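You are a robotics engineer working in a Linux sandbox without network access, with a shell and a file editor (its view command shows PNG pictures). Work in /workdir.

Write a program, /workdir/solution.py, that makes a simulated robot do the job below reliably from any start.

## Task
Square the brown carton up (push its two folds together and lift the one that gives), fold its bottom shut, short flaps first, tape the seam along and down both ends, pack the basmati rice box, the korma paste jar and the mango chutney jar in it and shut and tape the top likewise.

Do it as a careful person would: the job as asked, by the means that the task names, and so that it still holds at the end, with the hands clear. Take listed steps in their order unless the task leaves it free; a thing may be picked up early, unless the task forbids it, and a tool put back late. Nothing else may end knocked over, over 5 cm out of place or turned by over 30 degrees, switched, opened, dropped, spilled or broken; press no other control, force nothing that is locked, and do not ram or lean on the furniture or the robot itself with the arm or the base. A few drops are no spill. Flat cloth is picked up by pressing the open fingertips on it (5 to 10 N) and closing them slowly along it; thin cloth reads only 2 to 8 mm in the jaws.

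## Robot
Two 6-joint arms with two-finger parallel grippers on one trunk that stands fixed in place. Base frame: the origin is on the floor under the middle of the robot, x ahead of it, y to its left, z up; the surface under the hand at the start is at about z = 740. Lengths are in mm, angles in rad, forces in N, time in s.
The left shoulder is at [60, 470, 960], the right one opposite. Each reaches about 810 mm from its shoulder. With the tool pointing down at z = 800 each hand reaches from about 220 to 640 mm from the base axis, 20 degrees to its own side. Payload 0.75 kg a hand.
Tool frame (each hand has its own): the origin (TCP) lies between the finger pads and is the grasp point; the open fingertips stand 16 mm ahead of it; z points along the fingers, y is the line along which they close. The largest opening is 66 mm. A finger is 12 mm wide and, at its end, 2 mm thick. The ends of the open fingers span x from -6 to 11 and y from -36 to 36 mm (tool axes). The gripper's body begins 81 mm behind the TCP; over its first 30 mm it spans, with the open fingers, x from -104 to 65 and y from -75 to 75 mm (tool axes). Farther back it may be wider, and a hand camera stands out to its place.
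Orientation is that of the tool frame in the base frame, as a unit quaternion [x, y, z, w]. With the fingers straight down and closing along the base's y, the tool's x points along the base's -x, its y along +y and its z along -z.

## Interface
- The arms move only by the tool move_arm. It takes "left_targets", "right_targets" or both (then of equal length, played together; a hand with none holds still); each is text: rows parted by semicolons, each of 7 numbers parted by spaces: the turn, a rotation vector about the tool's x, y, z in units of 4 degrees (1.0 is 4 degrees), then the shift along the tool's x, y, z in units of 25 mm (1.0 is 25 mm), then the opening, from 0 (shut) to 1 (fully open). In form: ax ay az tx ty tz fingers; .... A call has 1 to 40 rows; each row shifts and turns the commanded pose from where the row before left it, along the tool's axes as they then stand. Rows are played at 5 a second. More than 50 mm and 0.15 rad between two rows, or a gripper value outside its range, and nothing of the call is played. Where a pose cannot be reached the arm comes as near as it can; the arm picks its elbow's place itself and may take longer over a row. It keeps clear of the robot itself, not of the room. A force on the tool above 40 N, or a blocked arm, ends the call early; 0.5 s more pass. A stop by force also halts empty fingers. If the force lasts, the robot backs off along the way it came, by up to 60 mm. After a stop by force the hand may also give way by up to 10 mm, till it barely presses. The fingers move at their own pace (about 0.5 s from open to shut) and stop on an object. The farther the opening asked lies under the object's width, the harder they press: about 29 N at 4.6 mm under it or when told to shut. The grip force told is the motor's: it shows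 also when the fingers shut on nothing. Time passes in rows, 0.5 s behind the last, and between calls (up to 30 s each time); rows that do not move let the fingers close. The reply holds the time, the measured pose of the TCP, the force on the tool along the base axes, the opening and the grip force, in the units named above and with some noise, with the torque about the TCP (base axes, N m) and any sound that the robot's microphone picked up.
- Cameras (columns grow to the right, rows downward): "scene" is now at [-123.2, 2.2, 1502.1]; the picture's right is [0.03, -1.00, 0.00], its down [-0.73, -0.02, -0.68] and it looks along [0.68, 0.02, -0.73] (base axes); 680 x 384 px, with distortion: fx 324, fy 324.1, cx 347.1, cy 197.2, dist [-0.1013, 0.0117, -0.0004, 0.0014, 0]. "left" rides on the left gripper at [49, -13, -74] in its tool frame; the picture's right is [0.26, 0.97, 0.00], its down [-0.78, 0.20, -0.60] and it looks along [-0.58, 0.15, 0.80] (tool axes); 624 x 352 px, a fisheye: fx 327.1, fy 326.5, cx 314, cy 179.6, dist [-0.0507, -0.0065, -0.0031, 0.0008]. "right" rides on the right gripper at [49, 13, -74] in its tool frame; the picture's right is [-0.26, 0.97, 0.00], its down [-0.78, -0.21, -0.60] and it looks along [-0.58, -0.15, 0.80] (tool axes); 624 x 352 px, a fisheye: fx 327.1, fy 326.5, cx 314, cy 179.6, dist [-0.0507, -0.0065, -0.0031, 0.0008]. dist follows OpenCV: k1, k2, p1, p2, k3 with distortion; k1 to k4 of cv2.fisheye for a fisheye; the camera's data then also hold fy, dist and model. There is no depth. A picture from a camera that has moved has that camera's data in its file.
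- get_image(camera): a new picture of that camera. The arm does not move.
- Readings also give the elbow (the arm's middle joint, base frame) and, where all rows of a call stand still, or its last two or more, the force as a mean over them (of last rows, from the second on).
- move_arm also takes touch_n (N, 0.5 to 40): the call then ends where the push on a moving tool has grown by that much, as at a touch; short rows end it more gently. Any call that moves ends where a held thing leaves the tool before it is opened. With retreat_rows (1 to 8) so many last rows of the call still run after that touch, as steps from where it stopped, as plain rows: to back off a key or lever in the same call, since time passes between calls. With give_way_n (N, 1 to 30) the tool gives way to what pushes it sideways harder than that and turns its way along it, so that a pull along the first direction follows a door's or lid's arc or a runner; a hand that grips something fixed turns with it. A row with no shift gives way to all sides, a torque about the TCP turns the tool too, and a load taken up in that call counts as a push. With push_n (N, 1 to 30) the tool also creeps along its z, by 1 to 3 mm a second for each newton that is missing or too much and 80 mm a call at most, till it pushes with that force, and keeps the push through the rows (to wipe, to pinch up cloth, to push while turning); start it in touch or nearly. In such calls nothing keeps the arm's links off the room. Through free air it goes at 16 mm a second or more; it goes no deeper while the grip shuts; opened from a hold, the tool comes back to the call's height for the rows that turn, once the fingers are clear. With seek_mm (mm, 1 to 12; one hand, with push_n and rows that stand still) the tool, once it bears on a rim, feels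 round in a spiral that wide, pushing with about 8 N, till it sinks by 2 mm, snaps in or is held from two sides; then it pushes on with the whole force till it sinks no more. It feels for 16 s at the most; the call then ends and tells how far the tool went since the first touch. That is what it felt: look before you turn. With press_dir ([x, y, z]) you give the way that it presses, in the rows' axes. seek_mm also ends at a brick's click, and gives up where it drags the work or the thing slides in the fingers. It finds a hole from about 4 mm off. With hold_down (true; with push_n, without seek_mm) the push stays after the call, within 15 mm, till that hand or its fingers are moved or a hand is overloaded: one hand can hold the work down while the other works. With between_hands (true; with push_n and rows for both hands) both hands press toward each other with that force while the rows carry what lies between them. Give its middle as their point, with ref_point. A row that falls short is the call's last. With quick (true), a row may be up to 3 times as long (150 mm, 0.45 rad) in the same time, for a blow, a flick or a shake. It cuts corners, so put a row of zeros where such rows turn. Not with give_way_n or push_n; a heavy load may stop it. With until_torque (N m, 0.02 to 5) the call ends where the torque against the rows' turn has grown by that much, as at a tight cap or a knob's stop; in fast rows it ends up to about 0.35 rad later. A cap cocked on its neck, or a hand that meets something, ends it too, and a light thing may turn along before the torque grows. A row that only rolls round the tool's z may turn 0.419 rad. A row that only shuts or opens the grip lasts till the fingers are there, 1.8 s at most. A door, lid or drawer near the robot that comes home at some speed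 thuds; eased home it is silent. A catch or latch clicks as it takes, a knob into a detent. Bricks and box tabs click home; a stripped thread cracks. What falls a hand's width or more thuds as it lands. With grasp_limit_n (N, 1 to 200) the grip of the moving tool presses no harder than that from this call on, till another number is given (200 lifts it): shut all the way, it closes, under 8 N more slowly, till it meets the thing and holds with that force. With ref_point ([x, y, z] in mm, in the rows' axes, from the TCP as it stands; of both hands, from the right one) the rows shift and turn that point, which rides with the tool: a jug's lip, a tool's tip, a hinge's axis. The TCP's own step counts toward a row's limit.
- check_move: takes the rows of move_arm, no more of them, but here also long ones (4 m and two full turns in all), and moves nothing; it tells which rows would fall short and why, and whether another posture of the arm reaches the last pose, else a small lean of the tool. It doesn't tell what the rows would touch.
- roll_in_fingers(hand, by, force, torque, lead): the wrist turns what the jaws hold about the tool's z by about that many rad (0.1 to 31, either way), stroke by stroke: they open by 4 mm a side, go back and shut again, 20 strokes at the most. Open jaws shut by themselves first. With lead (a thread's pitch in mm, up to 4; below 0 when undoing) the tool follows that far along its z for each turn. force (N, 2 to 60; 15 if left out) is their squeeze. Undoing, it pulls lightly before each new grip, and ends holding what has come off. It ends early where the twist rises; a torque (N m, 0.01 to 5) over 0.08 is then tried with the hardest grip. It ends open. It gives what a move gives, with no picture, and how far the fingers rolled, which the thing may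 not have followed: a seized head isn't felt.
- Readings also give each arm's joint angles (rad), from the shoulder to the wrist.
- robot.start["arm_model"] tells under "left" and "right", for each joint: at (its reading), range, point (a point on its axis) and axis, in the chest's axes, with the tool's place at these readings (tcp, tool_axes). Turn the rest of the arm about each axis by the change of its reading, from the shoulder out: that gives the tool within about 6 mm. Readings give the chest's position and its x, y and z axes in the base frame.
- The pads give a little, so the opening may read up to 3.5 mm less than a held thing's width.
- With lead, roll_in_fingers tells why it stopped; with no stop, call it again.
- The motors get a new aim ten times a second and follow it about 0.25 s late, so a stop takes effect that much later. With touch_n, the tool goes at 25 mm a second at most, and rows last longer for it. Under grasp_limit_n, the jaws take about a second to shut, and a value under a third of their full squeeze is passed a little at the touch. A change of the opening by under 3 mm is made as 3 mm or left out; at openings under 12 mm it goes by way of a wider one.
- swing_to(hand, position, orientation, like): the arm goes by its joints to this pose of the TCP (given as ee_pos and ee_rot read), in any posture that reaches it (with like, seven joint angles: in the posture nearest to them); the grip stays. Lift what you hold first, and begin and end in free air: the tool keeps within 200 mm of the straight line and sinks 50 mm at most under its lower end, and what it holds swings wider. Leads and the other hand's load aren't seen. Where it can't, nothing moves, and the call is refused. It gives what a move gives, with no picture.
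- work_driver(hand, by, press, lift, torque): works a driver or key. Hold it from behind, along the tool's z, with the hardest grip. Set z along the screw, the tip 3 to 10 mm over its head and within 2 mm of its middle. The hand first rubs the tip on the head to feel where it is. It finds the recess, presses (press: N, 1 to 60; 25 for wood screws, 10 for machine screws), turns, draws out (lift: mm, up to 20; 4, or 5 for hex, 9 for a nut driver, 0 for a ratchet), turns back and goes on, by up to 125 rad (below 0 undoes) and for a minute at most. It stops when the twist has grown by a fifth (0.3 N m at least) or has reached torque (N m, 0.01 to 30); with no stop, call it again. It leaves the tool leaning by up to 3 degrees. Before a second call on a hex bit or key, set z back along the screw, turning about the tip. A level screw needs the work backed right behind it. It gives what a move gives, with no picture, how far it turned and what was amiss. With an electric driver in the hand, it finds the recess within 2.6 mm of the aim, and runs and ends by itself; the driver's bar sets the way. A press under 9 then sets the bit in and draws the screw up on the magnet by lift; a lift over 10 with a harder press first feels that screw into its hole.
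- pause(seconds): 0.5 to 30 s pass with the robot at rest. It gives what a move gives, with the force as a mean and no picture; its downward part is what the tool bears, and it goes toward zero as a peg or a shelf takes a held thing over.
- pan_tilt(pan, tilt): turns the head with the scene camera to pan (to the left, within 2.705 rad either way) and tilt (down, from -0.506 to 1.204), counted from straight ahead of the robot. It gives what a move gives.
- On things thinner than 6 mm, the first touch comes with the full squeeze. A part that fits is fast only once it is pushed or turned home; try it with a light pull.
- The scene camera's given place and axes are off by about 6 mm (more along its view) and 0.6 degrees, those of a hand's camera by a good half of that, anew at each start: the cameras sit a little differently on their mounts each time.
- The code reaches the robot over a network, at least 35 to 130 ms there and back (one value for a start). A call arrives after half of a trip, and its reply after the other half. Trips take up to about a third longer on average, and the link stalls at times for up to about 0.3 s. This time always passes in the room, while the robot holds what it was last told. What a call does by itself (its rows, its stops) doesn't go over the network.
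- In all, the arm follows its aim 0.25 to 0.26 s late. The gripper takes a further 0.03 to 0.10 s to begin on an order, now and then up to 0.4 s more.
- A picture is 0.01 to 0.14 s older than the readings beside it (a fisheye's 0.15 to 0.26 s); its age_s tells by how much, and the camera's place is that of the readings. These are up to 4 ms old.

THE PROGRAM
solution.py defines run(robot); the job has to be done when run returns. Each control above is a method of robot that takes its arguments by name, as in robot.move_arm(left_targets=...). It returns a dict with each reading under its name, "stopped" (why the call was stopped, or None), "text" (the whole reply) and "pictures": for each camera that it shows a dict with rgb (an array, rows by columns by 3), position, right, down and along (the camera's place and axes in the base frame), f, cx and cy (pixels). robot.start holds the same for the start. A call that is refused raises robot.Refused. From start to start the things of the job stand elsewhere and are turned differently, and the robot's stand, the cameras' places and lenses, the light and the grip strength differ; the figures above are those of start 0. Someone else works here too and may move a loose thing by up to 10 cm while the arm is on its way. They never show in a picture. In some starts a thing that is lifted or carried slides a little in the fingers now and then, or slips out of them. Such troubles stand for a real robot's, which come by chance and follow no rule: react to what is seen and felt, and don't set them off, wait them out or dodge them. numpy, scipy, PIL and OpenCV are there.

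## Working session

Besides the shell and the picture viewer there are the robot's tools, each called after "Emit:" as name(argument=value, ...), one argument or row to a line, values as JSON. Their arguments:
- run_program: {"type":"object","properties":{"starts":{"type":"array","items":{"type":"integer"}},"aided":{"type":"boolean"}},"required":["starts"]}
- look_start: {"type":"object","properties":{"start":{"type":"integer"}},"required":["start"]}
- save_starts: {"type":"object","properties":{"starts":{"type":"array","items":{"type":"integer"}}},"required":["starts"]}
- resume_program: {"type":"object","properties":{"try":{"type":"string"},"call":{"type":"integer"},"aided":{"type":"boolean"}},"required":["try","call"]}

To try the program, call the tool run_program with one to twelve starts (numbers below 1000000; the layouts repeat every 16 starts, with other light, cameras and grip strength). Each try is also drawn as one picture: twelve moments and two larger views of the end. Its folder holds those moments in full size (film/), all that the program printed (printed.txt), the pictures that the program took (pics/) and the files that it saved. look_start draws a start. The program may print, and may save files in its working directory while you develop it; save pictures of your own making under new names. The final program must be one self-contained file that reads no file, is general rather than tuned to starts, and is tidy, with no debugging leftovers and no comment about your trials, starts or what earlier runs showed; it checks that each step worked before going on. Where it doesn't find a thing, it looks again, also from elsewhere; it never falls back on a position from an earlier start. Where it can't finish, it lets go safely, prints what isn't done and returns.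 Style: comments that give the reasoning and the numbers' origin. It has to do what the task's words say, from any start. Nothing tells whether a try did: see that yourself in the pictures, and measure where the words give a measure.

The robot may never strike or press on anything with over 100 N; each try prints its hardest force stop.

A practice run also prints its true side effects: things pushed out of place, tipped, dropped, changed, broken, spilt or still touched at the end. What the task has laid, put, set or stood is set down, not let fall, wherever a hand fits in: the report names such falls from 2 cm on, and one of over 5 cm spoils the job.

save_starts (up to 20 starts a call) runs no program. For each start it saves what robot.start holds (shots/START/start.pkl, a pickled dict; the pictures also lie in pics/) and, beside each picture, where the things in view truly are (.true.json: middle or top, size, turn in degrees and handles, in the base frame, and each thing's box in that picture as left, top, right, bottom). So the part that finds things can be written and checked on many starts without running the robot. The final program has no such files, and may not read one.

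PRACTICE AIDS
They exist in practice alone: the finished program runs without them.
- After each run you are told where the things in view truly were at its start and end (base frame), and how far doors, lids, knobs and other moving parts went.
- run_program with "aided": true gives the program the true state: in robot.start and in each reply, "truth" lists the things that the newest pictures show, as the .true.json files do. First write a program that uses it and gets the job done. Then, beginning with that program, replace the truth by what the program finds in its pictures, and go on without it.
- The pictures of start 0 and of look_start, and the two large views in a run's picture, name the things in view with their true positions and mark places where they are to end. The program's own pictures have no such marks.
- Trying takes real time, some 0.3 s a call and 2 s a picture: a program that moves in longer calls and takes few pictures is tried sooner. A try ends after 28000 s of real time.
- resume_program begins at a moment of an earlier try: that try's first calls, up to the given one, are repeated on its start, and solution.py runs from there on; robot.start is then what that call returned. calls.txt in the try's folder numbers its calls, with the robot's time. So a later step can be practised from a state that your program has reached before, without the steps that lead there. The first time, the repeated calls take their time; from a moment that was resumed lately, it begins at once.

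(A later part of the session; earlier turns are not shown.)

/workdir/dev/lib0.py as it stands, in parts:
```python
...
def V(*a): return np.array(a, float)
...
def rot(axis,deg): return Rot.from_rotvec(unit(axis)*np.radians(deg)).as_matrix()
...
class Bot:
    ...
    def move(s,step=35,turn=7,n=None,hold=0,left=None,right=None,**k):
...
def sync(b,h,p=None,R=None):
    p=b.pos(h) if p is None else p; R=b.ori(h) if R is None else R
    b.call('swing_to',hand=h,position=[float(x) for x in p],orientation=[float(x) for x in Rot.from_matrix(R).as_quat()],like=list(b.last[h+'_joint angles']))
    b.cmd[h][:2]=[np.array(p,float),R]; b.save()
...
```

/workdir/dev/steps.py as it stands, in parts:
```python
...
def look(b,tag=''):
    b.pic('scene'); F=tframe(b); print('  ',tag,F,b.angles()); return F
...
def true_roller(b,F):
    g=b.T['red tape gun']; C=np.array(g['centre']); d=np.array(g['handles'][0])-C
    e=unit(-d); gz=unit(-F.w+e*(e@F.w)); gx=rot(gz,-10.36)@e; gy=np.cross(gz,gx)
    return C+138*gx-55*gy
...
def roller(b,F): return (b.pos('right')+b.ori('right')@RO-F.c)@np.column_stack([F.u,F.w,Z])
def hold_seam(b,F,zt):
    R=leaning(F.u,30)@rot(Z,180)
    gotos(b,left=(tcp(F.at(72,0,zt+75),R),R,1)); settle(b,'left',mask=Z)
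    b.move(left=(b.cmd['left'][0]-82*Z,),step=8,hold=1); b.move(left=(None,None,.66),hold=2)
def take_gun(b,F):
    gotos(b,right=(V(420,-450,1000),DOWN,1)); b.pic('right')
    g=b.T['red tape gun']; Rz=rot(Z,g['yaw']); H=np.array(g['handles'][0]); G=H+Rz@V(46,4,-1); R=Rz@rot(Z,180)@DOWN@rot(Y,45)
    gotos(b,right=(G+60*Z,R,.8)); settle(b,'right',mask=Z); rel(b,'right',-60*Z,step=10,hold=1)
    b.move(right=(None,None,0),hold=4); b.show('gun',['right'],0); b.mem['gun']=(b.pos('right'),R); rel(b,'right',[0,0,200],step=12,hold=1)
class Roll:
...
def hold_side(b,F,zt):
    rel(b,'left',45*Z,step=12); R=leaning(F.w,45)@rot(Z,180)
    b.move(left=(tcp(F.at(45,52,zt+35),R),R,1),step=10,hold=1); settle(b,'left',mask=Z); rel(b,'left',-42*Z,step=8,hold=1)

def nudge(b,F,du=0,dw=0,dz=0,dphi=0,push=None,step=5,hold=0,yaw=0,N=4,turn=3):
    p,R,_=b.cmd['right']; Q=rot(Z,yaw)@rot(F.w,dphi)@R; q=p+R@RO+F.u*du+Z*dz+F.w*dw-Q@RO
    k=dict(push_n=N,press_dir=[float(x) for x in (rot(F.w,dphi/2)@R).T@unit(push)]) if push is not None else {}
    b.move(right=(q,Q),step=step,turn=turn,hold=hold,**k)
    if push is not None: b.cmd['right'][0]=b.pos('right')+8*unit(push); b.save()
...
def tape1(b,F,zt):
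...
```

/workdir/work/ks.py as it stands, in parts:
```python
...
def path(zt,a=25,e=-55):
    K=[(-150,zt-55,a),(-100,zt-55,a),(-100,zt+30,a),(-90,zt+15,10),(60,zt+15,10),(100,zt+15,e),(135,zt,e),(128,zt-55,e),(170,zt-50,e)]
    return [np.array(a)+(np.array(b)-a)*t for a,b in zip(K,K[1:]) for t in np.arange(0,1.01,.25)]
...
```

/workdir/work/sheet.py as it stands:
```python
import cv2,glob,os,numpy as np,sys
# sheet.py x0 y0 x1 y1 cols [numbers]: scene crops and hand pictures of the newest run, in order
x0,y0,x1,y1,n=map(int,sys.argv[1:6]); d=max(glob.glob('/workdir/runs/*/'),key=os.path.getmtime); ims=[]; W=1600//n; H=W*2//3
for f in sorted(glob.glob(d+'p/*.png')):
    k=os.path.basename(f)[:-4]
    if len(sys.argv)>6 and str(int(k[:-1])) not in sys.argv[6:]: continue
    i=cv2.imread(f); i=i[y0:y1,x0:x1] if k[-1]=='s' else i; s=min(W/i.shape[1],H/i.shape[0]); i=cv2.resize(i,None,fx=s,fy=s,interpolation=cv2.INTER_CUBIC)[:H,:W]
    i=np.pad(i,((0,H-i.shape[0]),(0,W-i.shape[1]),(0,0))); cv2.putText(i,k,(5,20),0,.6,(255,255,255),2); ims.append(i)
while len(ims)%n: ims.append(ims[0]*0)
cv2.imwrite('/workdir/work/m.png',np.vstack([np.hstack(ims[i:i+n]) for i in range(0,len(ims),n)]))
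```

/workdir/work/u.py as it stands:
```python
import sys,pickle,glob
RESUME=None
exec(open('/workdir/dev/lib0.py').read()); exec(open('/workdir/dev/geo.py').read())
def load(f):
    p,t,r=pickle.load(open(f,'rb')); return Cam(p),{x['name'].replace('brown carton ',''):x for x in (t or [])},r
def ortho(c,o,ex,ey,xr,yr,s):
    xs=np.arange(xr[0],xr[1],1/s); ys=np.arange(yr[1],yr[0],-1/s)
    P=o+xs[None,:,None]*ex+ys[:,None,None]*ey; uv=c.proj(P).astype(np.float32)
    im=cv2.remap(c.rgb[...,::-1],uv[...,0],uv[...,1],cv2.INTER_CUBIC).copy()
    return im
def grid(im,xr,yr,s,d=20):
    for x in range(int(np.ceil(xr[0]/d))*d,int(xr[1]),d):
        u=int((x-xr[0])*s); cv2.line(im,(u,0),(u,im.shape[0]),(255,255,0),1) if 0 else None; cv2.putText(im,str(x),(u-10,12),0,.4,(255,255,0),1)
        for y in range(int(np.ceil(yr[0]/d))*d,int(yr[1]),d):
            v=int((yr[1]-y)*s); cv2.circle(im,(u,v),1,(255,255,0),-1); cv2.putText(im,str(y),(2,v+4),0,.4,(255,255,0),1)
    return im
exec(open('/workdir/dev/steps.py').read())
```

```bash
cd /workdir && for r in 063 066 068 072 074 076 078; do echo "== $r"; awk '/^def run\(robot\)/{c++} c==1' runs/$r*/solution.py | grep -v '^_run' | head -40; done; for r in 072 074; do awk '/^def (end_pose|tumble|upright)/{p=1} /^def run/{p=0} p' runs/$r*/solution.py; done
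```

```text
== 063
def run(robot):
    b=Bot(robot); zt=919; F=look(b)
    fold_short2(b,F,912); F=look(b,'short'); print(b.n)
    b.show=lambda *a,**k:None
    fold_long(b,F,917); F=look(b,'long')
    hold_seam(b,F,zt); F=look(b); take_gun(b,F); print('gun',b.n)
    tape1(b,F,zt); hold_side(b,F,zt); F=look(b); print('side',b.n)
    for phi in (-60,-70):
        r=b.call('check_move',right_targets=b.rows('right',[(*gun_pose(F,128,870,phi),0)])); b.save()
== 066
def run(robot):
    b=Bot(robot); zt=919; F=look(b); say=Roll(b,F).say
    def tr(): return (true_roller(b,F)-F.c)@np.column_stack([F.u,F.w,Z])
    for u in (65,112):
        r=roller(b,F); nudge(b,F,du=u-r[0],dw=-.7*(r[1]+5),push=-Z,step=6,N=3); say(u)
    nudge(b,F,dz=25,hold=1); nudge(b,F,du=15,dphi=-35); nudge(b,F,dphi=-32,hold=1); say('turned')
    for k in range(2): e=V(140,0,913)-tr(); nudge(b,F,*e,hold=1); say('placed')
    print('placed',b.n)
    nudge(b,F,du=-12,push=-F.u,step=3,N=6,hold=3); say('wall')
    for k in range(4): nudge(b,F,dz=-15,push=-F.u,step=3,N=6); say(('d',k))
    print('down',b.n)
    nudge(b,F,du=30,hold=1); say('off')
    for k in range(4):
        b.move(right=(b.cmd['right'][0]+25*Z,rot(F.w,10)@b.cmd['right'][1]),turn=3,hold=1); say('away')
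== 068
def run(robot):
    b=Bot(robot); zt=919; F=look(b)
    b.move(left=(b.cmd['left'][0]+70*Z+40*F.w,),step=12); F=look(b)
    b.move(right=gun_pose(F,170,990,-10),step=15); F=look(b)
    b.move(right=gun_pose(F,60,1000,0,w=-150),step=25); F=look(b)
    put_gun(b); F=look(b); brief(b,'red tape gun'); print('flip',b.n)
    flip(b,F); F=look(b,'flipped')
== 072
def run(robot):
    b=Bot(robot); zt=919; F=look(b)
    tumble(b,F); brief(b,'front top flap','back top flap')
== 074
def run(robot):
    b=Bot(robot); W=Frame((355,-62),58)
    upright(b,W); F=look(b,'upright'); print(b.n); brief(b,'front top flap','left top flap','inside')
    splay(b,F,F.u,110,841); F=look(b,'short'); splay(b,F,F.w,75,845,24); F=look(b,'long'); print(b.n)
== 076
def run(robot):
    b=Bot(robot); W=Frame((342,-42),57)
    steer(b,W,841); F=look(b,'steered')
    splay(b,F,F.u,110,841,78,{'left':45,'right':45}); F=look(b,'short'); splay(b,F,F.w,75,845,90,{'left':-45,'right':-45}); F=look(b,'long'); print(b.n)
    gotos(b,right=(V(380,-330,1020),DOWN,1))
    t=b.T['basmati rice box']; R=frame(-Z,V(-sd(t['yaw']),cd(t['yaw']),0)); R=pick_twist('left',np.array(t['centre']),R,0)
    zg=pick(b,'basmati rice box',R); p=F.at(60,0,800); put(b,'basmati rice box',p,pick_twist('left',p,frame(-Z,F.u),0),zg=zg); print(b.n)
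== 078
def run(robot):
    b=Bot(robot); F=look(b); S=V(60,470,0)
    def radial(p,lean=0):
        d=unit((S-p)*[1,1,0]); return leaning(d,lean)@rot(Z,180)
    k='korma paste jar'; p=np.array(b.T[k]['centre']); zg=pick(b,k,radial(p,18)); q=V(310,250,0); put(b,k,q,radial(q,18),740,zg); print(b.T[k]['centre'])
    for k,s in ((k,-1),('mango chutney jar',1)):
        p=np.array(b.T[k]['centre']); zg=pick(b,k,radial(p),800); F=tframe(b); p=F.at(-2,32*s,800); put(b,k,p,frame(-Z,np.cross(-Z,s*F.w)),zg=zg); print(b.n,b.angles())
def end_pose(F,h,w,z,gap,lean=35):
    s=SIDE[h]; d=unit(s*F.u+(0 if s>0 else -.5*F.w)); R=leaning(d,lean)@rot(Z,-90 if s>0 else 0); p=tcp(F.at(s*(113.5+gap),w,z),R)
    return p,R,0
def tumble(b,F,sq=-17,z0=843,w0=-52):
    P=lambda *a:both(lambda h,s:end_pose(F,h,*a))
    gotos(b,**P(w0,955,35)); b.move(**P(w0,z0,22),step=15,hold=1)
    for h in HANDS: settle(b,h,end_pose(F,h,w0,z0,15)[0])
    off={h:b.cmd[h][0]-end_pose(F,h,w0,z0,15)[0] for h in HANDS}; print(off,b.n)
    def go(*a,**k):
        G=P(*a); b.move(**{h:(G[h][0]+off[h],*G[h][1:]) for h in HANDS},**k); b.pic('scene'); b.show(a); tilt_of(b)
        print('        tips',[((b.pos(h)+16*b.ori(h)[:,2]-F.c)@np.column_stack([F.u,F.w,Z])) for h in HANDS],[round(b.force(h)@F.u) for h in HANDS])
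    go(w0,z0,sq,step=5,hold=2)
    for w,z in ((-50,15),(-45,30),(-35,50),(-15,75),(15,100)): go(w,z0+z,sq,step=5)
    go(20,885,sq,step=8); go(20,868,sq,step=5,hold=1)
    go(20,872,25,step=8); go(0,960,35,step=15)
def pinch_pose(F,w,z,pitch,u=0):
    a=F.w*cd(pitch)-Z*sd(pitch); return F.at(u,w,z),frame(a,np.cross(F.u,a))
def upright(b,W):
    b.pic('scene'); f=b.T['front top flap']; piv=np.array(f['pivot']); w=unit((piv-f['centre'])*[1,1,0]); F=Frame(piv,np.degrees(np.arctan2(w[1],w[0])))
    P=lambda G,*a:pinch_pose(G,*a,beta=-22,flip=True)
    b.move(left=(b.cmd['left'][0]+V(40,120,40),)); rel(b,'right',[0,-30,30])
    gotos(b,right=(*P(F,-110,985,45),1)); b.move(right=P(F,-105,912,40),hold=1); settle(b,'right'); b.show('before',['right'])
    rel(b,'right',48*F.w-12*Z,step=10,hold=1); b.move(right=(None,None,0),hold=4); b.pic('scene'); b.show('pinched',['right']); tilt_of(b)
    M=Frame((F.c+W.c)/2,(F.psi+W.psi)/2)
    for G,a in ((F,(-35,945,55)),(W,(45,955,76)),(W,(70,895,76))):
        b.move(right=P(G,*a),step=12,turn=4,hold=1); b.pic('scene'); b.show(a,['right']); tilt_of(b)
    b.move(right=(None,None,.6),hold=3); b.move(right=easy('right',b.cmd['right'][0]+55*Z,b.cmd['right'][1]),step=12)
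def splay(b,F,d,half,zh,lean=12,top=85):
    def P(*a,**k):
        def f(h,s):
            p,R=splay_pose(F,h,d,half,zh,*a,lean=lean,**k); R=R@rot(Z,tw[h]); return (*easy(h,p,R,L=588),0)
        return both(f)
    tw={h:min((0,180),key=lambda t:abs(ik(h,*easy(h,splay_pose(F,h,d,half,zh,0)[0],splay_pose(F,h,d,half,zh,0)[1]@rot(Z,t)))[0][5])) for h in HANDS}; print(tw)
    gotos(b,**P(0,inn=15,up=50)); b.move(**P(0,inn=15),step=12,hold=1); b.pic('scene'); b.show('in')
    for a in (15,35,55,75,top,top+12):
        b.move(**P(a),step=8,hold=int(a>top))
        if a>50: b.pic('scene'); b.show(a); print('     ',tframe(b))
    for a in (70,40): b.move(**P(a,inn=10),step=10)
    b.move(**P(0,inn=0,up=50),step=15)
```

```bash
cd /workdir && for r in 010 011 025 026; do echo "== $r"; awk '/^def run\(robot\)/{c++} c==1' runs/$r*/solution.py | grep -v '^_run' | head -40; done; cat runs/063*/log.txt | cut -c1-220 | tail -40
```

```text
== 010
def run(robot):
    b=Bot(robot)
    for a in [(42,35,0,90,0),(42,35,0,90,5),(42,35,0,90,7),(42,35,0,90,9),(42,48,0,90,-4)]:
        if trial(b,*a): break
    b.pic('scene'); b.pic('left'); b.pic('right')
== 011
def run(robot):
    b=Bot(robot); T=b.T; b.pic('scene')
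    Rz=rot(Z,T['inside']['yaw']+90); u=Rz@Y; w=Rz@X
    t0=np.radians(9); pr=b.pos('right'); H=pr+150*np.cos(t0)*u-150*np.sin(t0)*Z
    pl=b.pos('left'); cl=b.cmd['left'][0].copy(); off=b.cmd['right'][0]-pr
    R0=b.cmd['right'][1]
    for a,k in ((15,0.7),(22,0.5),(30,0.3),(45,0.15),(60,0.1),(75,0.1),(90,0.1)):
        t=np.radians(a); d=unit((220+150*np.cos(t))*u-150*np.sin(t)*Z)
        b.move(right=(H-150*np.cos(t)*u+150*np.sin(t)*Z+k*38*d,),left=(pl+(cl-pl)*V(k,k,1),),step=8,hold=2); b.show(f'a{a}'); print(T['inside']['top'],T['inside']['yaw'])
        if a in (30,60,90): b.pic('scene')
    b.pic('right')
    rel(b,'right',-60*u,step=5,hold=3); b.show('released'); b.pic('scene')
    b.call('pause',seconds=10); b.show('later')
== 025
def run(robot):
    b=Bot(robot); T=b.T; b.pic('scene')
    Rz=rot(Z,T['inside']['yaw']+90); u=Rz@Y; w=Rz@X
    f=T['back bottom flap']; piv=np.array(f['pivot']); G=piv-58*w-0*u
    b.move(left=(b.cmd['left'][0]+30*u+50*Z,)); b.move(left=([400,200,1000],DOWN,1))
    def ori(g):
        a=np.cos(np.radians(g))*w-np.sin(np.radians(g))*Z; n=np.cross(u,a)
        return frame(a,n)
    R=ori(40); print(R,ik('right',G,R),ik('right',G,R@rot(Z,180)))
    b.move(right=([380,-300,980],))
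    b.move(right=(G-45*w+80*Z,R,1),turn=6); b.show()
    b.move(right=(G-45*w+8*Z,),hold=2); b.show(); b.pic('right')
    b.move(right=(G+3*Z,),step=10,hold=2); b.show(); b.pic('right')
    b.move(right=(None,None,0),hold=4); b.show(); b.pic('scene'); brief(b,'inside','back bottom flap')
    G=b.cmd['right'][0]
    for p,dz,dx in ((50,70,10),(65,140,30),(90,210,70)):
        b.move(right=(G+dz*Z+dx*w,ori(p)),step=15,turn=4,hold=1); b.show(f'p{p}',['right']); b.pic('scene'); brief(b,'inside','back bottom flap')
== 026
def run(robot):
    b=Bot(robot); T=b.T
    rel(b,'right',[10,40,0],step=15); rel(b,'right',[0,0,-48],step=8,hold=1); b.show(); b.move(right=(None,None,.5),hold=2); rel(b,'right',[0,0,60],step=15); 
    b.move(right=([380,-330,1100],)); b.pic('scene'); b.show('standing')
    P={}
    for h in HANDS:
        f=T[h+' bottom flap']; a=unit(np.array(f['axis'])*[1,1,0]); G=np.array(f['pivot'])+62*Z; R=frame(-Z,np.cross(Z,a))
        if R[0,0]>0: R=R@rot(Z,180)
        P[h]=(G,R); print(h,G,ik(h,G+50*Z,R))
    b.move(**{h:(P[h][0]+60*Z,P[h][1],.55) for h in HANDS},hold=1); b.show(); b.pic('scene')
    b.move(**{h:(P[h][0],) for h in HANDS},step=10,hold=1); b.show()
    b.move(**{h:(None,None,0) for h in HANDS},hold=4); b.show(); b.pic('scene')
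    th=T['left wall']['now']; C={h:list(b.cmd[h]) for h in HANDS}; b.mem['C']=C; b.mem['th']=th
    for a in (60,90,120,150,165,120,90):
        b.move(**{h:(None,rot(Z,a-th)@C[h][1]) for h in HANDS},turn=4,hold=1); b.show(f'a{a}'); print('   M',b.last['left_moment'],b.last['right_moment'])
    b.pic('scene')
    b.move(**{h:(None,None,.7) for h in HANDS},hold=4); b.show(); b.move(**{h:(b.cmd[h][0]+50*Z,) for h in HANDS},step=10,hold=3);  b.pic('scene'); b.show()
    c[353.5 -77.5] psi57.8 btf=1 ftf=1 ltf=-1 lw=86 rtf=1 rw=86
[74] t=110 (45, 62, 20) | l p[273 -38 980] e[-16  -1   5] F[-9 13  0] w0.0 | r p[ 433 -136  970] e[ 15 -18  -6] F[21  6  6] w0.0 || bbf=-3 btf=1 fbf=-4 ftf=2 lbf=34 ltf=-1 lw=80 rbf=33 rtf=1 rw=80
       c[351.  -81.5] psi57.9
[77] t=112 (95, 58, 20) | l p[300 -48 942] e[-5 -1 14] F[-2  2 10] w0.0 | r p[ 416 -125  941] e[ 15 -17  13] F[ 8 -2 17] w0.0 || bbf=-4 btf=2 fbf=-3 lbf=78 ltf=-1 lw=87 rbf=80 rtf=1 rw=87
       c[353. -79.] psi57.0
[80] t=115 (145, 50, 6) | l p[289 -33 897] e[1 3 7] F[-5 11  1] w0.0 | r p[ 409 -114  894] e[-10   5   3] F[2 5 6] w0.0 || bbf=-2 btf=3 fbf=-1 lbf=130 ltf=-1 lw=87 rbf=140 rtf=1 rw=87
       c[348. -70.] psi55.6
[83] t=118 (190, 46, 0) | l p[279 -16 888] e[21  2  6] F[ 17 -23   5] w0.0 | r p[ 415 -112  885] e[-33  25   3] F[-17  -2   5] w0.0 || bbf=-2 btf=5 fbf=-1 ftf=-2 lbf=150 ltf=-1 lw=88 rbf=153 rtf=1 rw=88
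       c[348. -62.] psi55.2
   short c[352.5 -75. ] psi55.0 bbf=-2 btf=1 fbf=-1 ftf=1 lbf=92 ltf=-1 lw=87 rbf=94 rtf=1 rw=87
88
   long c[349.5 -76.5] psi54.1 bbf=50 fbf=53 ftf=2 lbf=88 ltf=-1 lw=89 rbf=88 rtf=1 rw=89
    c[350.5 -74. ] psi54.3 bbf=86 btf=1 fbf=85 ftf=1 lbf=90 ltf=-1 lw=89 rbf=90 rtf=1 rw=89
gun 115
RO [201.9  26.1  -4. ]
120 start read [-149.1   -0.3  862.9] [  2.   2. -11.] 21.6      phi 23 roller u-150 w-1 z862 (C w10 H w18)  box [  1.8  -0.1 911. ] 54.0
122 wall read [-117.    -3.1  866.6] [22.  2. -2.] 22.0      phi 17 roller u-124 w-2 z863 (C w5 H w9)  box [  1.8  -0.1 911. ] 54.0
    >> heard: rip
    >> heard: rip
126 over read [-106.9    2.3  937.7] [-3. -3. -9.] 22.0      phi 18 roller u-115 w5 z934 (C w12 H w16)  box [  2.6  -0.6 912. ] 55.0
    >> heard: rip
129 down read [-87.5  11.4 934.6] [13.  6.  8.] 21.6      phi 7 roller u-90 w15 z936 (C w20 H w23)  box [  2.4   0.7 911. ] 55.0
131 -104 read [-97.6   6.5 934.6] [10.  6.  5.] 21.6      phi 8 roller u-99 w11 z937 (C w14 H w16)  box [  2.4   0.7 911. ] 55.0
    >> heard: rip
133 -45 read [-52.7   1.8 932.5] [11.  5.  9.] 21.6      phi 7 roller u-55 w7 z936 (C w8 H w9)  box [  2.4   0.7 911. ] 55.0
    >> heard: rip, rip
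135 15 read [ 14.9  -0.  931.3] [8. 6. 8.] 21.6      phi 7 roller u14 w7 z936 (C w7 H w7)  box [  2.4   0.7 911. ] 55.0
    c[349.  -74.5] psi54.7 bbf=89 fbf=89 ftf=2 lbf=90 ltf=-1 lw=89 rbf=90 rw=89
side 140
    >> every row is in reach
    >> every row is in reach
```

```bash
cd /workdir && cat > dev/e.py <<'E'
def run(robot):
    b=Bot(robot); zt=847; F=look(b); sync(b,'left'); sync(b,'right')
    b.move(right=(b.cmd['right'][0]+V(0,-120,40),))
    hold_seam(b,F,zt); F=look(b); take_gun(b,F); print('gun',b.n)
    tape1(b,F,zt); hold_side(b,F,zt); F=look(b); print('side',b.n)
    say=Roll(b,F).say
    def tr(): return (true_roller(b,F)-F.c)@np.column_stack([F.u,F.w,Z])
    for u in (65,112):
        r=roller(b,F); nudge(b,F,du=u-r[0],dw=-.7*(r[1]+5),push=-Z,step=6,N=3); say(u)
    nudge(b,F,dz=25,hold=1); nudge(b,F,du=15,dphi=-35); nudge(b,F,dphi=-32,hold=1); say('turned')
    for k in range(2): e=V(140,0,zt-6)-tr(); nudge(b,F,*e,hold=1); say('placed')
    print('placed',b.n)
    nudge(b,F,du=-12,push=-F.u,step=3,N=6,hold=3); say('wall')
    for k in range(4): nudge(b,F,dz=-15,push=-F.u,step=3,N=6); say(('d',k))
    print('down',b.n)
    nudge(b,F,du=30,hold=1); say('off')
    for k in range(4):
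        b.move(right=(b.cmd['right'][0]+25*Z,rot(F.w,10)@b.cmd['right'][1]),turn=3,hold=1); say('away')
    print(b.n)
E
./mk dev/e.py 080 405
```

```text
(no output)
```

Emit:
resume_program(
  try="080_start10",
  call=405,
  aided=true,
)

```text
start 10: the program ran to its end; ended at 631 s after 15 calls; force stops 1, the hardest at 40 N; side effects: kit carton back top is still touched; kit carton front top is still touched; kit gun is still touched; picture: runs/081_start10/film.png
truly, at the start (base frame, mm): brown carton middle [445.0, -55.0, 742.0], turned -90.0 degrees; basmati rice box middle [572.0, 280.0, 773.0], turned 40.0 degrees; brown carton inside top [400.0, -55.0, 818.0], turned -90.0 degrees; korma paste jar middle [610.0, 165.0, 773.0], turned 123.0 degrees; mango chutney jar middle [447.0, 241.0, 773.0], turned -113.0 degrees; brown carton left bottom flap middle [360.0, -20.0, 748.0], turned to 0.0 degrees (shut 90.0, open 0.0); brown carton front bottom flap middle [356.0, -55.0, 742.0], turned to 0.0 degrees (shut 90.0, open 0.0); lid middle [447.0, 241.0, 802.0], turned -113.0 degrees; brown carton left wall middle [445.0, -20.0, 748.0], turned to 2.0 degrees (shut 90.0, open 0.0); brown carton back bottom flap middle [356.0, -205.0, 751.0], turned to 0.0 degrees (shut 90.0, open 0.0); brown carton back wall middle [445.0, -205.0, 751.0], turned to 178.0 degrees (shut 90.0, open 0.0); brown carton left top flap middle [530.0, -20.0, 748.0], turned to 0.0 degrees (shut 90.0, open 0.0); brown carton front top flap middle [534.0, -55.0, 742.0], turned to 0.0 degrees (shut 90.0, open 0.0); gold star middle [445.0, 395.0, 777.0], turned -90.0 degrees; brown carton back top flap middle [534.0, -205.0, 751.0], turned to 0.0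 degrees (shut 90.0, open 0.0); wooden bead middle [380.0, 456.0, 752.0], turned 90.0 degrees
truly, at the end (base frame, mm): brown carton middle [381.0, 42.0, 795.0], turned -21.0 degrees; basmati rice box middle [296.0, -7.0, 781.0], turned -111.0 degrees; korma paste jar middle [348.0, -70.0, 776.0], turned -143.0 degrees; mango chutney jar middle [371.0, 1.0, 778.0], turned 169.0 degrees; brown carton left top flap middle [286.0, -3.0, 840.0], turned to 90.0 degrees (shut 90.0, open 0.0); brown carton left wall middle [250.0, 11.0, 794.0], turned to 88.6 degrees (shut 90.0, open 0.0); red tape gun middle [446.0, -440.0, 945.0], turned 21.0 degrees; brown carton front top flap middle [367.0, 6.0, 845.0], turned to 90.3 degrees (shut 90.0, open 0.0); brown carton back top flap middle [342.0, -67.0, 843.0], turned to 90.3 degrees (shut 90.0, open 0.0); lid middle [370.0, 0.0, 807.0], turned 169.0 degrees; lid middle [348.0, -70.0, 806.0], turned -143.0 degrees; brown carton left bottom flap middle [287.0, -2.0, 747.0], turned to 89.6 degrees (shut 90.0, open 0.0); brown carton back wall middle [328.0, -102.0, 792.0], turned to 91.4 degrees (shut 90.0, open 0.0); brown carton front bottom flap middle [367.0, 7.0, 743.0], turned to 89.1 degrees (shut 90.0, open 0.0); brown carton back bottom flap middle [343.0, -66.0, 742.0], turned to 89.1 degrees (shut 90.0, open 0.0); brown carton right top flap middle [423.0, -58.0, 840.0], turned to 90.0 degrees (shut 90.0, open 0.0)
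truly, parts that move: brown carton left bottom flap turns from 90 (shut) to 0 (open) degrees: 0 at the start, 0 to 89.6 on the way, 89.6 at the end; brown carton front bottom flap turns from 90 (shut) to 0 (open) degrees: 0 at the start, 0 to 89.1 on the way, 89.1 at the end; brown carton left wall turns from 90 (shut) to 0 (open) degrees: 2 at the start, 2 to 88.7 on the way, 88.6 at the end; brown carton back bottom flap turns from 90 (shut) to 0 (open) degrees: 0 at the start, 0 to 89.1 on the way, 89.1 at the end; brown carton back wall turns from 90 (shut) to 0 (open) degrees: 178 at the start, 91.3 to 178 on the way, 91.4 at the end; brown carton left top flap turns from 90 (shut) to 0 (open) degrees: 0 at the start, -34.1 to 109.2 on the way, 90 at the end; brown carton front top flap turns from 90 (shut) to 0 (open) degrees: 0 at the start, -30.9 to 90.3 on the way, 90.3 at the end; brown carton back top flap turns from 90 (shut) to 0 (open) degrees: 0 at the start, -24.7 to 90.3 on the way, 90.3 at the end
```

```bash
cd /workdir && ./lg; python3 work/sheet.py 130 150 460 384 5
```

```text
    c[354.  -26.5] psi68.2 btf=53 ftf=46 ltf=88 rtf=88
    c[353. -28.] psi69.0 btf=90 ftf=90 ltf=90 rtf=90
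[419] t=627 gun | r p[ 407 -483  764] e[-4 -1 -4] F[-5  0  6] w21.6
gun 420
Traceback (most recent call last):
  File "solution.py", line 485, in run
    try: _run(robot)
         ~~~~^^^^^^^
  File "solution.py", line 466, in run
    tape1(b,F,zt); hold_side(b,F,zt); F=look(b); print('side',b.n)
    ~~~~~^^^^^^^^
  File "solution.py", line 328, in tape1
    p,R=gun_pose(F,-185,zt-20,25); jmove(b,'right',ik('right',p,R)[0],pts=GUNPTS,hold=1,floor=790); calib(b,F)
                                                   ~~~~~~~~~~~~~~~^^^
TypeError: 'NoneType' object is not subscriptable
```

```bash
cd /workdir && for d in runs/0[3-7]*; do n=$(ls $d/p/*r.png 2>/dev/null | wc -l); [ $n -gt 0 ] && echo $d $(ls $d/p/*r.png | xargs -n1 basename | tr '\n' ' '); done; cat work/cm.py work/mont.py; python3 - <<'E'
import json,glob
for n in range(16):
    t=json.load(open(glob.glob(f'/workdir/shots/{n}/pics/*scene.true.json')[0]))
    t=t if isinstance(t,list) else t.get('things',t)
    d={x['name']:x for x in t}
    f=lambda k:(d[k].get('centre'),d[k].get('yaw')) if k in d else None
    print(n,f('brown carton'),f('red tape gun'))
E
```

```text
runs/034_start10 158r.png 170r.png
runs/047_start10 118r.png 123r.png 126r.png 128r.png 131r.png
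runs/051_start10 124r.png
runs/052_start10 118r.png 157r.png
runs/053_start10 124r.png
runs/055_start10 121r.png
runs/061_start10 121r.png
runs/063_start10 109r.png
import cv2,numpy as np,glob,sys,os
# cm.py x0 y0 x1 y1 scale cols [names...]: cropped sheet of the newest run's scene pictures
x0,y0,x1,y1=map(int,sys.argv[1:5]); sc=float(sys.argv[5]); n=int(sys.argv[6])
d=max(glob.glob('/workdir/runs/*/'),key=os.path.getmtime)
fs=sorted(glob.glob(d+'p/*s.png'))
if len(sys.argv)>7: fs=[f for f in fs if str(int(os.path.basename(f)[:-5])) in sys.argv[7:]]
ims=[cv2.resize(cv2.imread(f)[y0:y1,x0:x1],None,fx=sc,fy=sc,interpolation=cv2.INTER_CUBIC) for f in fs]
for i,f in zip(ims,fs): cv2.putText(i,os.path.basename(f)[:-4],(5,20),0,.6,(255,255,255),2)
while len(ims)%n: ims.append(ims[0]*0)
cv2.imwrite('/workdir/work/m.png',np.vstack([np.hstack(ims[i:i+n]) for i in range(0,len(ims),n)]))
import sys,cv2,numpy as np
def mont(files,cols,scale=1,out='work/m.png',labels=True):
    ims=[]
    for f in files:
        im=cv2.imread(f) if isinstance(f,str) else f
        im=cv2.resize(im,None,fx=scale,fy=scale,interpolation=cv2.INTER_CUBIC if scale>1 else cv2.INTER_AREA)
        if labels and isinstance(f,str): cv2.putText(im,f[-28:],(4,14),0,0.45,(0,255,255),1)
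        ims.append(im)
    h=max(i.shape[0] for i in ims);w=max(i.shape[1] for i in ims)
    rows=(len(ims)+cols-1)//cols
    M=np.zeros((rows*h,cols*w,3),np.uint8)
    for k,i in enumerate(ims): M[(k//cols)*h:(k//cols)*h+i.shape[0],(k%cols)*w:(k%cols)*w+i.shape[1]]=i
    cv2.imwrite(out,M)
if __name__=='__main__':
    mont(sys.argv[4:],int(sys.argv[2]),float(sys.argv[3]),sys.argv[1])
0 None None
1 ([393.0, -140.0, 742.0], -100.0) None
2 ([401.0, -248.0, 742.0], -102.0) None
3 ([445.0, -55.0, 742.0], -90.0) None
4 None ([406.0, -518.0, 769.0], 11.0)
5 None None
6 None None
7 ([395.0, -205.0, 742.0], -90.0) None
8 None None
9 None None
10 ([445.0, -55.0, 742.0], -90.0) None
11 ([362.0, -162.0, 742.0], -69.0) None
12 ([445.0, -205.0, 742.0], -90.0) None
13 ([445.0, -55.0, 742.0], -90.0) None
14 None None
15 ([437.0, -145.0, 742.0], -89.0) None
```

```bash
cd /workdir && python3 work/mont.py work/m.png 3 0.8 runs/047_start10/p/{118,123,128,131}r.png runs/052_start10/p/157r.png runs/063_start10/p/109r.png && python3 work/mont.py work/m2.png 4 0.6 $(for n in $(seq 0 15); do ls shots/$n/pics/*scene.png; done)
```

```text
(no output)
```

View /workdir/work/m.png

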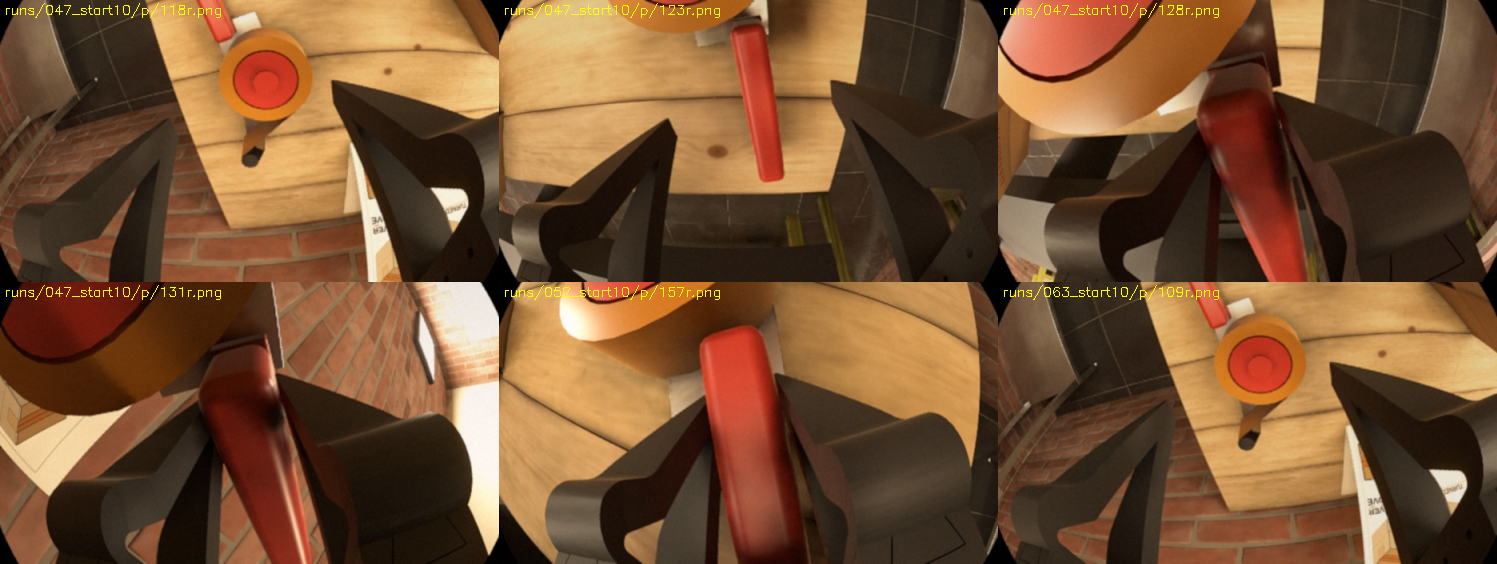

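View /workdir/work/m2.png

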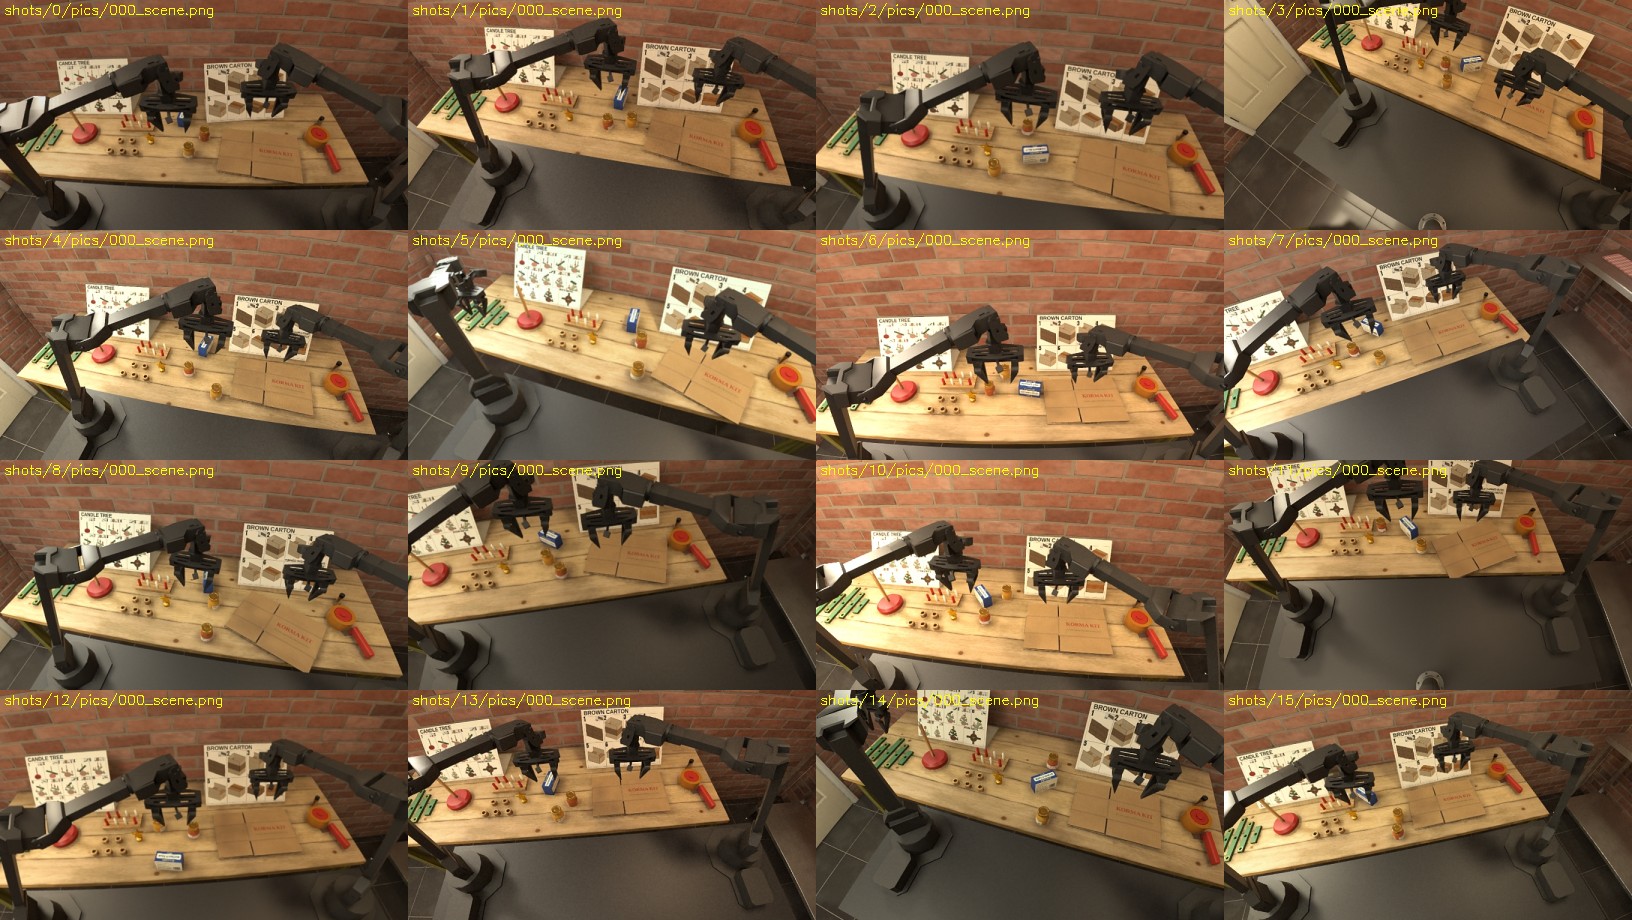

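```bash
cd /workdir && python3 - <<'E'
import sys; sys.path.insert(0,'work')
from u import *
for n in range(16):
    s=pickle.load(open(f'shots/{n}/start.pkl','rb')); p=s['pictures']['scene']
    print(n,np.array(p['position']),'f',p['f'],p['rgb'].shape[:2],np.round(p['dist'][0],2),s['head pan, tilt'],'L',np.array(s['left_ee_pos']).round(),np.degrees(s['left_joint angles']).round(),'R',np.array(s['right_ee_pos']).round(),s['chest position'])
print(s.keys()); print(s['arm_model']['left'])
E
```

```text
0 [-123.2    2.2 1502.1] f 324.0 (384, 680) -0.1 [0.026, 0.817] L [ 264.  118. 1072.] [60. 10.  0. 75.  0. 96. 60.] R [ 316. -156. 1083.] [0.0, -0.1, 960.1]
1 [-129.9   13.8 1494.4] f 329.8 (384, 680) -0.1 [0.178, 0.913] L [ 330.  126. 1051.] [52. 16.  0. 70.  0. 95. 52.] R [ 365. -202. 1018.] [-0.1, 0.0, 960.0]
2 [-122.1   10.7 1505.2] f 357.7 (384, 680) -0.1 [0.126, 0.782] L [ 281.   68. 1084.] [ 61.  23.   0.  54.   0. 104.  61.] R [ 302. -184. 1077.] [0.0, -0.0, 959.8]
3 [-147.8   29.8 1481.4] f 298.6 (384, 680) -0.1 [0.466, 1.093] L [ 383.  232. 1006.] [36.  9.  0. 89.  0. 83. 36.] R [280. -69. 962.] [-0.1, -0.1, 959.9]
4 [-124.6   15.6 1502.3] f 309.1 (384, 680) -0.1 [0.187, 0.817] L [ 272.   96. 1082.] [ 60.  16.   0.  65.   0. 100.  60.] R [ 385. -158.  964.] [0.0, 0.0, 960.1]
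5 [-129.9   24.5 1497.9] f 374.2 (384, 680) -0.1 [0.309, 0.869] L [307. 734. 982.] [-47.   3.   0. 101.  -0.  77. -47.] R [ 340.  -91. 1008.] [0.0, 0.1, 960.0]
6 [-116.8   -0.8 1514.1] f 324.1 (384, 680) -0.1 [-0.009, 0.681] L [ 279.   75. 1085.] [ 61.  21.   0.  56.   0. 104.  61.] R [ 352. -222.  993.] [-0.0, 0.0, 960.1]
7 [-138.3  -27.7 1489.2] f 300.0 (384, 680) -0.1 [-0.382, 0.981] L [ 282.   60. 1053.] [62. 23.  0. 59.  0. 99. 61.] R [ 386. -292.  998.] [-0.2, -0.0, 960.2]
8 [-122.4   13.7 1505.3] f 351.1 (384, 680) -0.1 [0.161, 0.78] L [ 331.  122. 1023.] [52. 17.  0. 74. -0. 90. 52.] R [ 359. -212. 1006.] [0.0, -0.1, 960.0]
9 [-136.   -11.4 1486.9] f 336.1 (384, 680) -0.1 [-0.159, 1.014] L [ 315.  160. 1074.] [50.  9.  0. 76.  0. 96. 50.] R [ 281.  -66. 1031.] [0.0, -0.0, 960.0]
10 [-118.3    8.  1511.6] f 341.0 (384, 680) -0.1 [0.091, 0.709] L [ 331.  255. 1065.] [38. -2.  0. 91.  0. 91. 38.] R [ 347.  -58. 1024.] [0.1, 0.0, 959.8]
11 [-141.9   -1.7 1480.4] f 296.1 (384, 680) -0.1 [-0.026, 1.108] L [ 277.   81. 1080.] [ 61.  19.   0.  60.   0. 102.  61.] R [ 382. -166.  963.] [-0.2, -0.0, 960.1]
12 [-120.7   -6.8 1504.4] f 352.0 (384, 680) -0.1 [-0.079, 0.782] L [ 284.   53. 1043.] [62. 25.  0. 59.  0. 98. 62.] R [ 421. -274.  995.] [0.1, -0.0, 959.9]
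13 [-133.3   -7.2 1489.2] f 312.2 (384, 680) -0.1 [-0.098, 0.983] L [362. 208. 987.] [41. 10.  0. 92.  0. 80. 41.] R [ 336. -107.  990.] [0.1, 0.0, 959.9]
14 [-136.2   23.4 1489.8] f 361.6 (384, 680) -0.1 [0.318, 0.974] L [ 319.  725. 1058.] [-45.   2.   0.  88.   0.  92. -44.] R [ 266. -114. 1077.] [-0.0, 0.0, 960.0]
15 [-131.8  -17.6 1493. ] f 301.5 (384, 680) -0.1 [-0.229, 0.93] L [ 322.  144. 1008.] [51. 12.  0. 84.  0. 85. 51.] R [ 403. -234. 1009.] [-0.1, 0.1, 960.0]
dict_keys(['stopped', 'text', 'time', 'left_ee_pos', 'left_ee_rot', 'left_contact_force', 'left_moment', 'left_width', 'left_grip_force', 'left_joint angles', 'left_elbow', 'right_ee_pos', 'right_ee_rot', 'right_contact_force', 'right_moment', 'right_width', 'right_grip_force', 'right_joint angles', 'right_elbow', 'chest position', 'chest axes', 'head pan, tilt', 'pictures', 'arm_model'])
{'at': [0.89291, 0.21764, 0.0, 1.46014, 0.00192, 1.47812, 0.88663], 'range': [[-3.05433, 3.05433], [-1.81514, 1.22173], [0.0, 0.0], [0.03491, 3.10669], [-3.05433, 3.05433], [-1.8326, 2.19911], [-3.05433, 3.05433]], 'point': [[60.0, 470.0, -48.1], [60.0, 470.0, 0.0], [60.0, 470.0, 0.0], [137.1, 374.3, 280.1], [261.8, 219.4, 258.7], [324.2, 141.9, 248.0], [323.1, 143.0, 143.3]], 'axis': [[0.0, 0.0, -1.0], [0.7789, 0.6272, 0.0], [0.0, 0.0, 0.0], [0.7789, 0.6272, 0.0], [-0.6236, 0.7744, 0.1068], [0.7787, 0.6274, -0.0018], [0.0104, -0.01, 0.9999]], 'slides': [False, False, False, False, False, False, False], 'tcp': [322.2, 143.9, 48.3], 'tool_axes': [[-0.9999, 0.0052, 0.0097], [0.0053, 0.9999, 0.01], [-0.0096, 0.01, -0.9999]]}
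```

```bash
cd /workdir && ls runs/063_start10/p runs/066_start10/p | tr '\n' ' '; python3 - <<'E'
import cv2,numpy as np,glob
fs=['063_start10/p/%03ds.png'%i for i in (117,120,129,135,140)]+sorted(x[5:] for x in glob.glob('runs/066_start10/p/*s.png'))[3:10:2]
ims=[cv2.resize(cv2.imread('runs/'+f)[130:384,250:520],None,fx=2,fy=2,interpolation=cv2.INTER_CUBIC) for f in fs]
for i,f in zip(ims,fs): cv2.putText(i,f,(5,20),0,.6,(255,255,255),2)
cv2.imwrite('work/m.png',np.vstack([np.hstack(ims[i:i+3]) for i in (0,3,6)]))
E
```

```text
runs/063_start10/p: 069s.pkl 069s.png 074s.pkl 074s.png 077s.pkl 077s.png 080s.pkl 080s.png 083s.pkl 083s.png 088s.pkl 088s.png 099s.pkl 099s.png 103s.pkl 103s.png 107s.pkl 107s.png 109r.pkl 109r.png 117s.pkl 117s.png 120s.pkl 120s.png 122s.pkl 122s.png 126s.pkl 126s.png 129s.pkl 129s.png 131s.pkl 131s.png 133s.pkl 133s.png 135s.pkl 135s.png 140s.pkl 140s.png  runs/066_start10/p: 141s.pkl 141s.png 143s.pkl 143s.png 145s.pkl 145s.png 149s.pkl 149s.png 151s.pkl 151s.png 153s.pkl 153s.png 155s.pkl 155s.png 157s.pkl 157s.png 159s.pkl 159s.png 161s.pkl 161s.png 163s.pkl 163s.png 165s.pkl 165s.png 167s.pkl 167s.png 169s.pkl 169s.png 171s.pkl 171s.png 173s.pkl 173s.png 
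```

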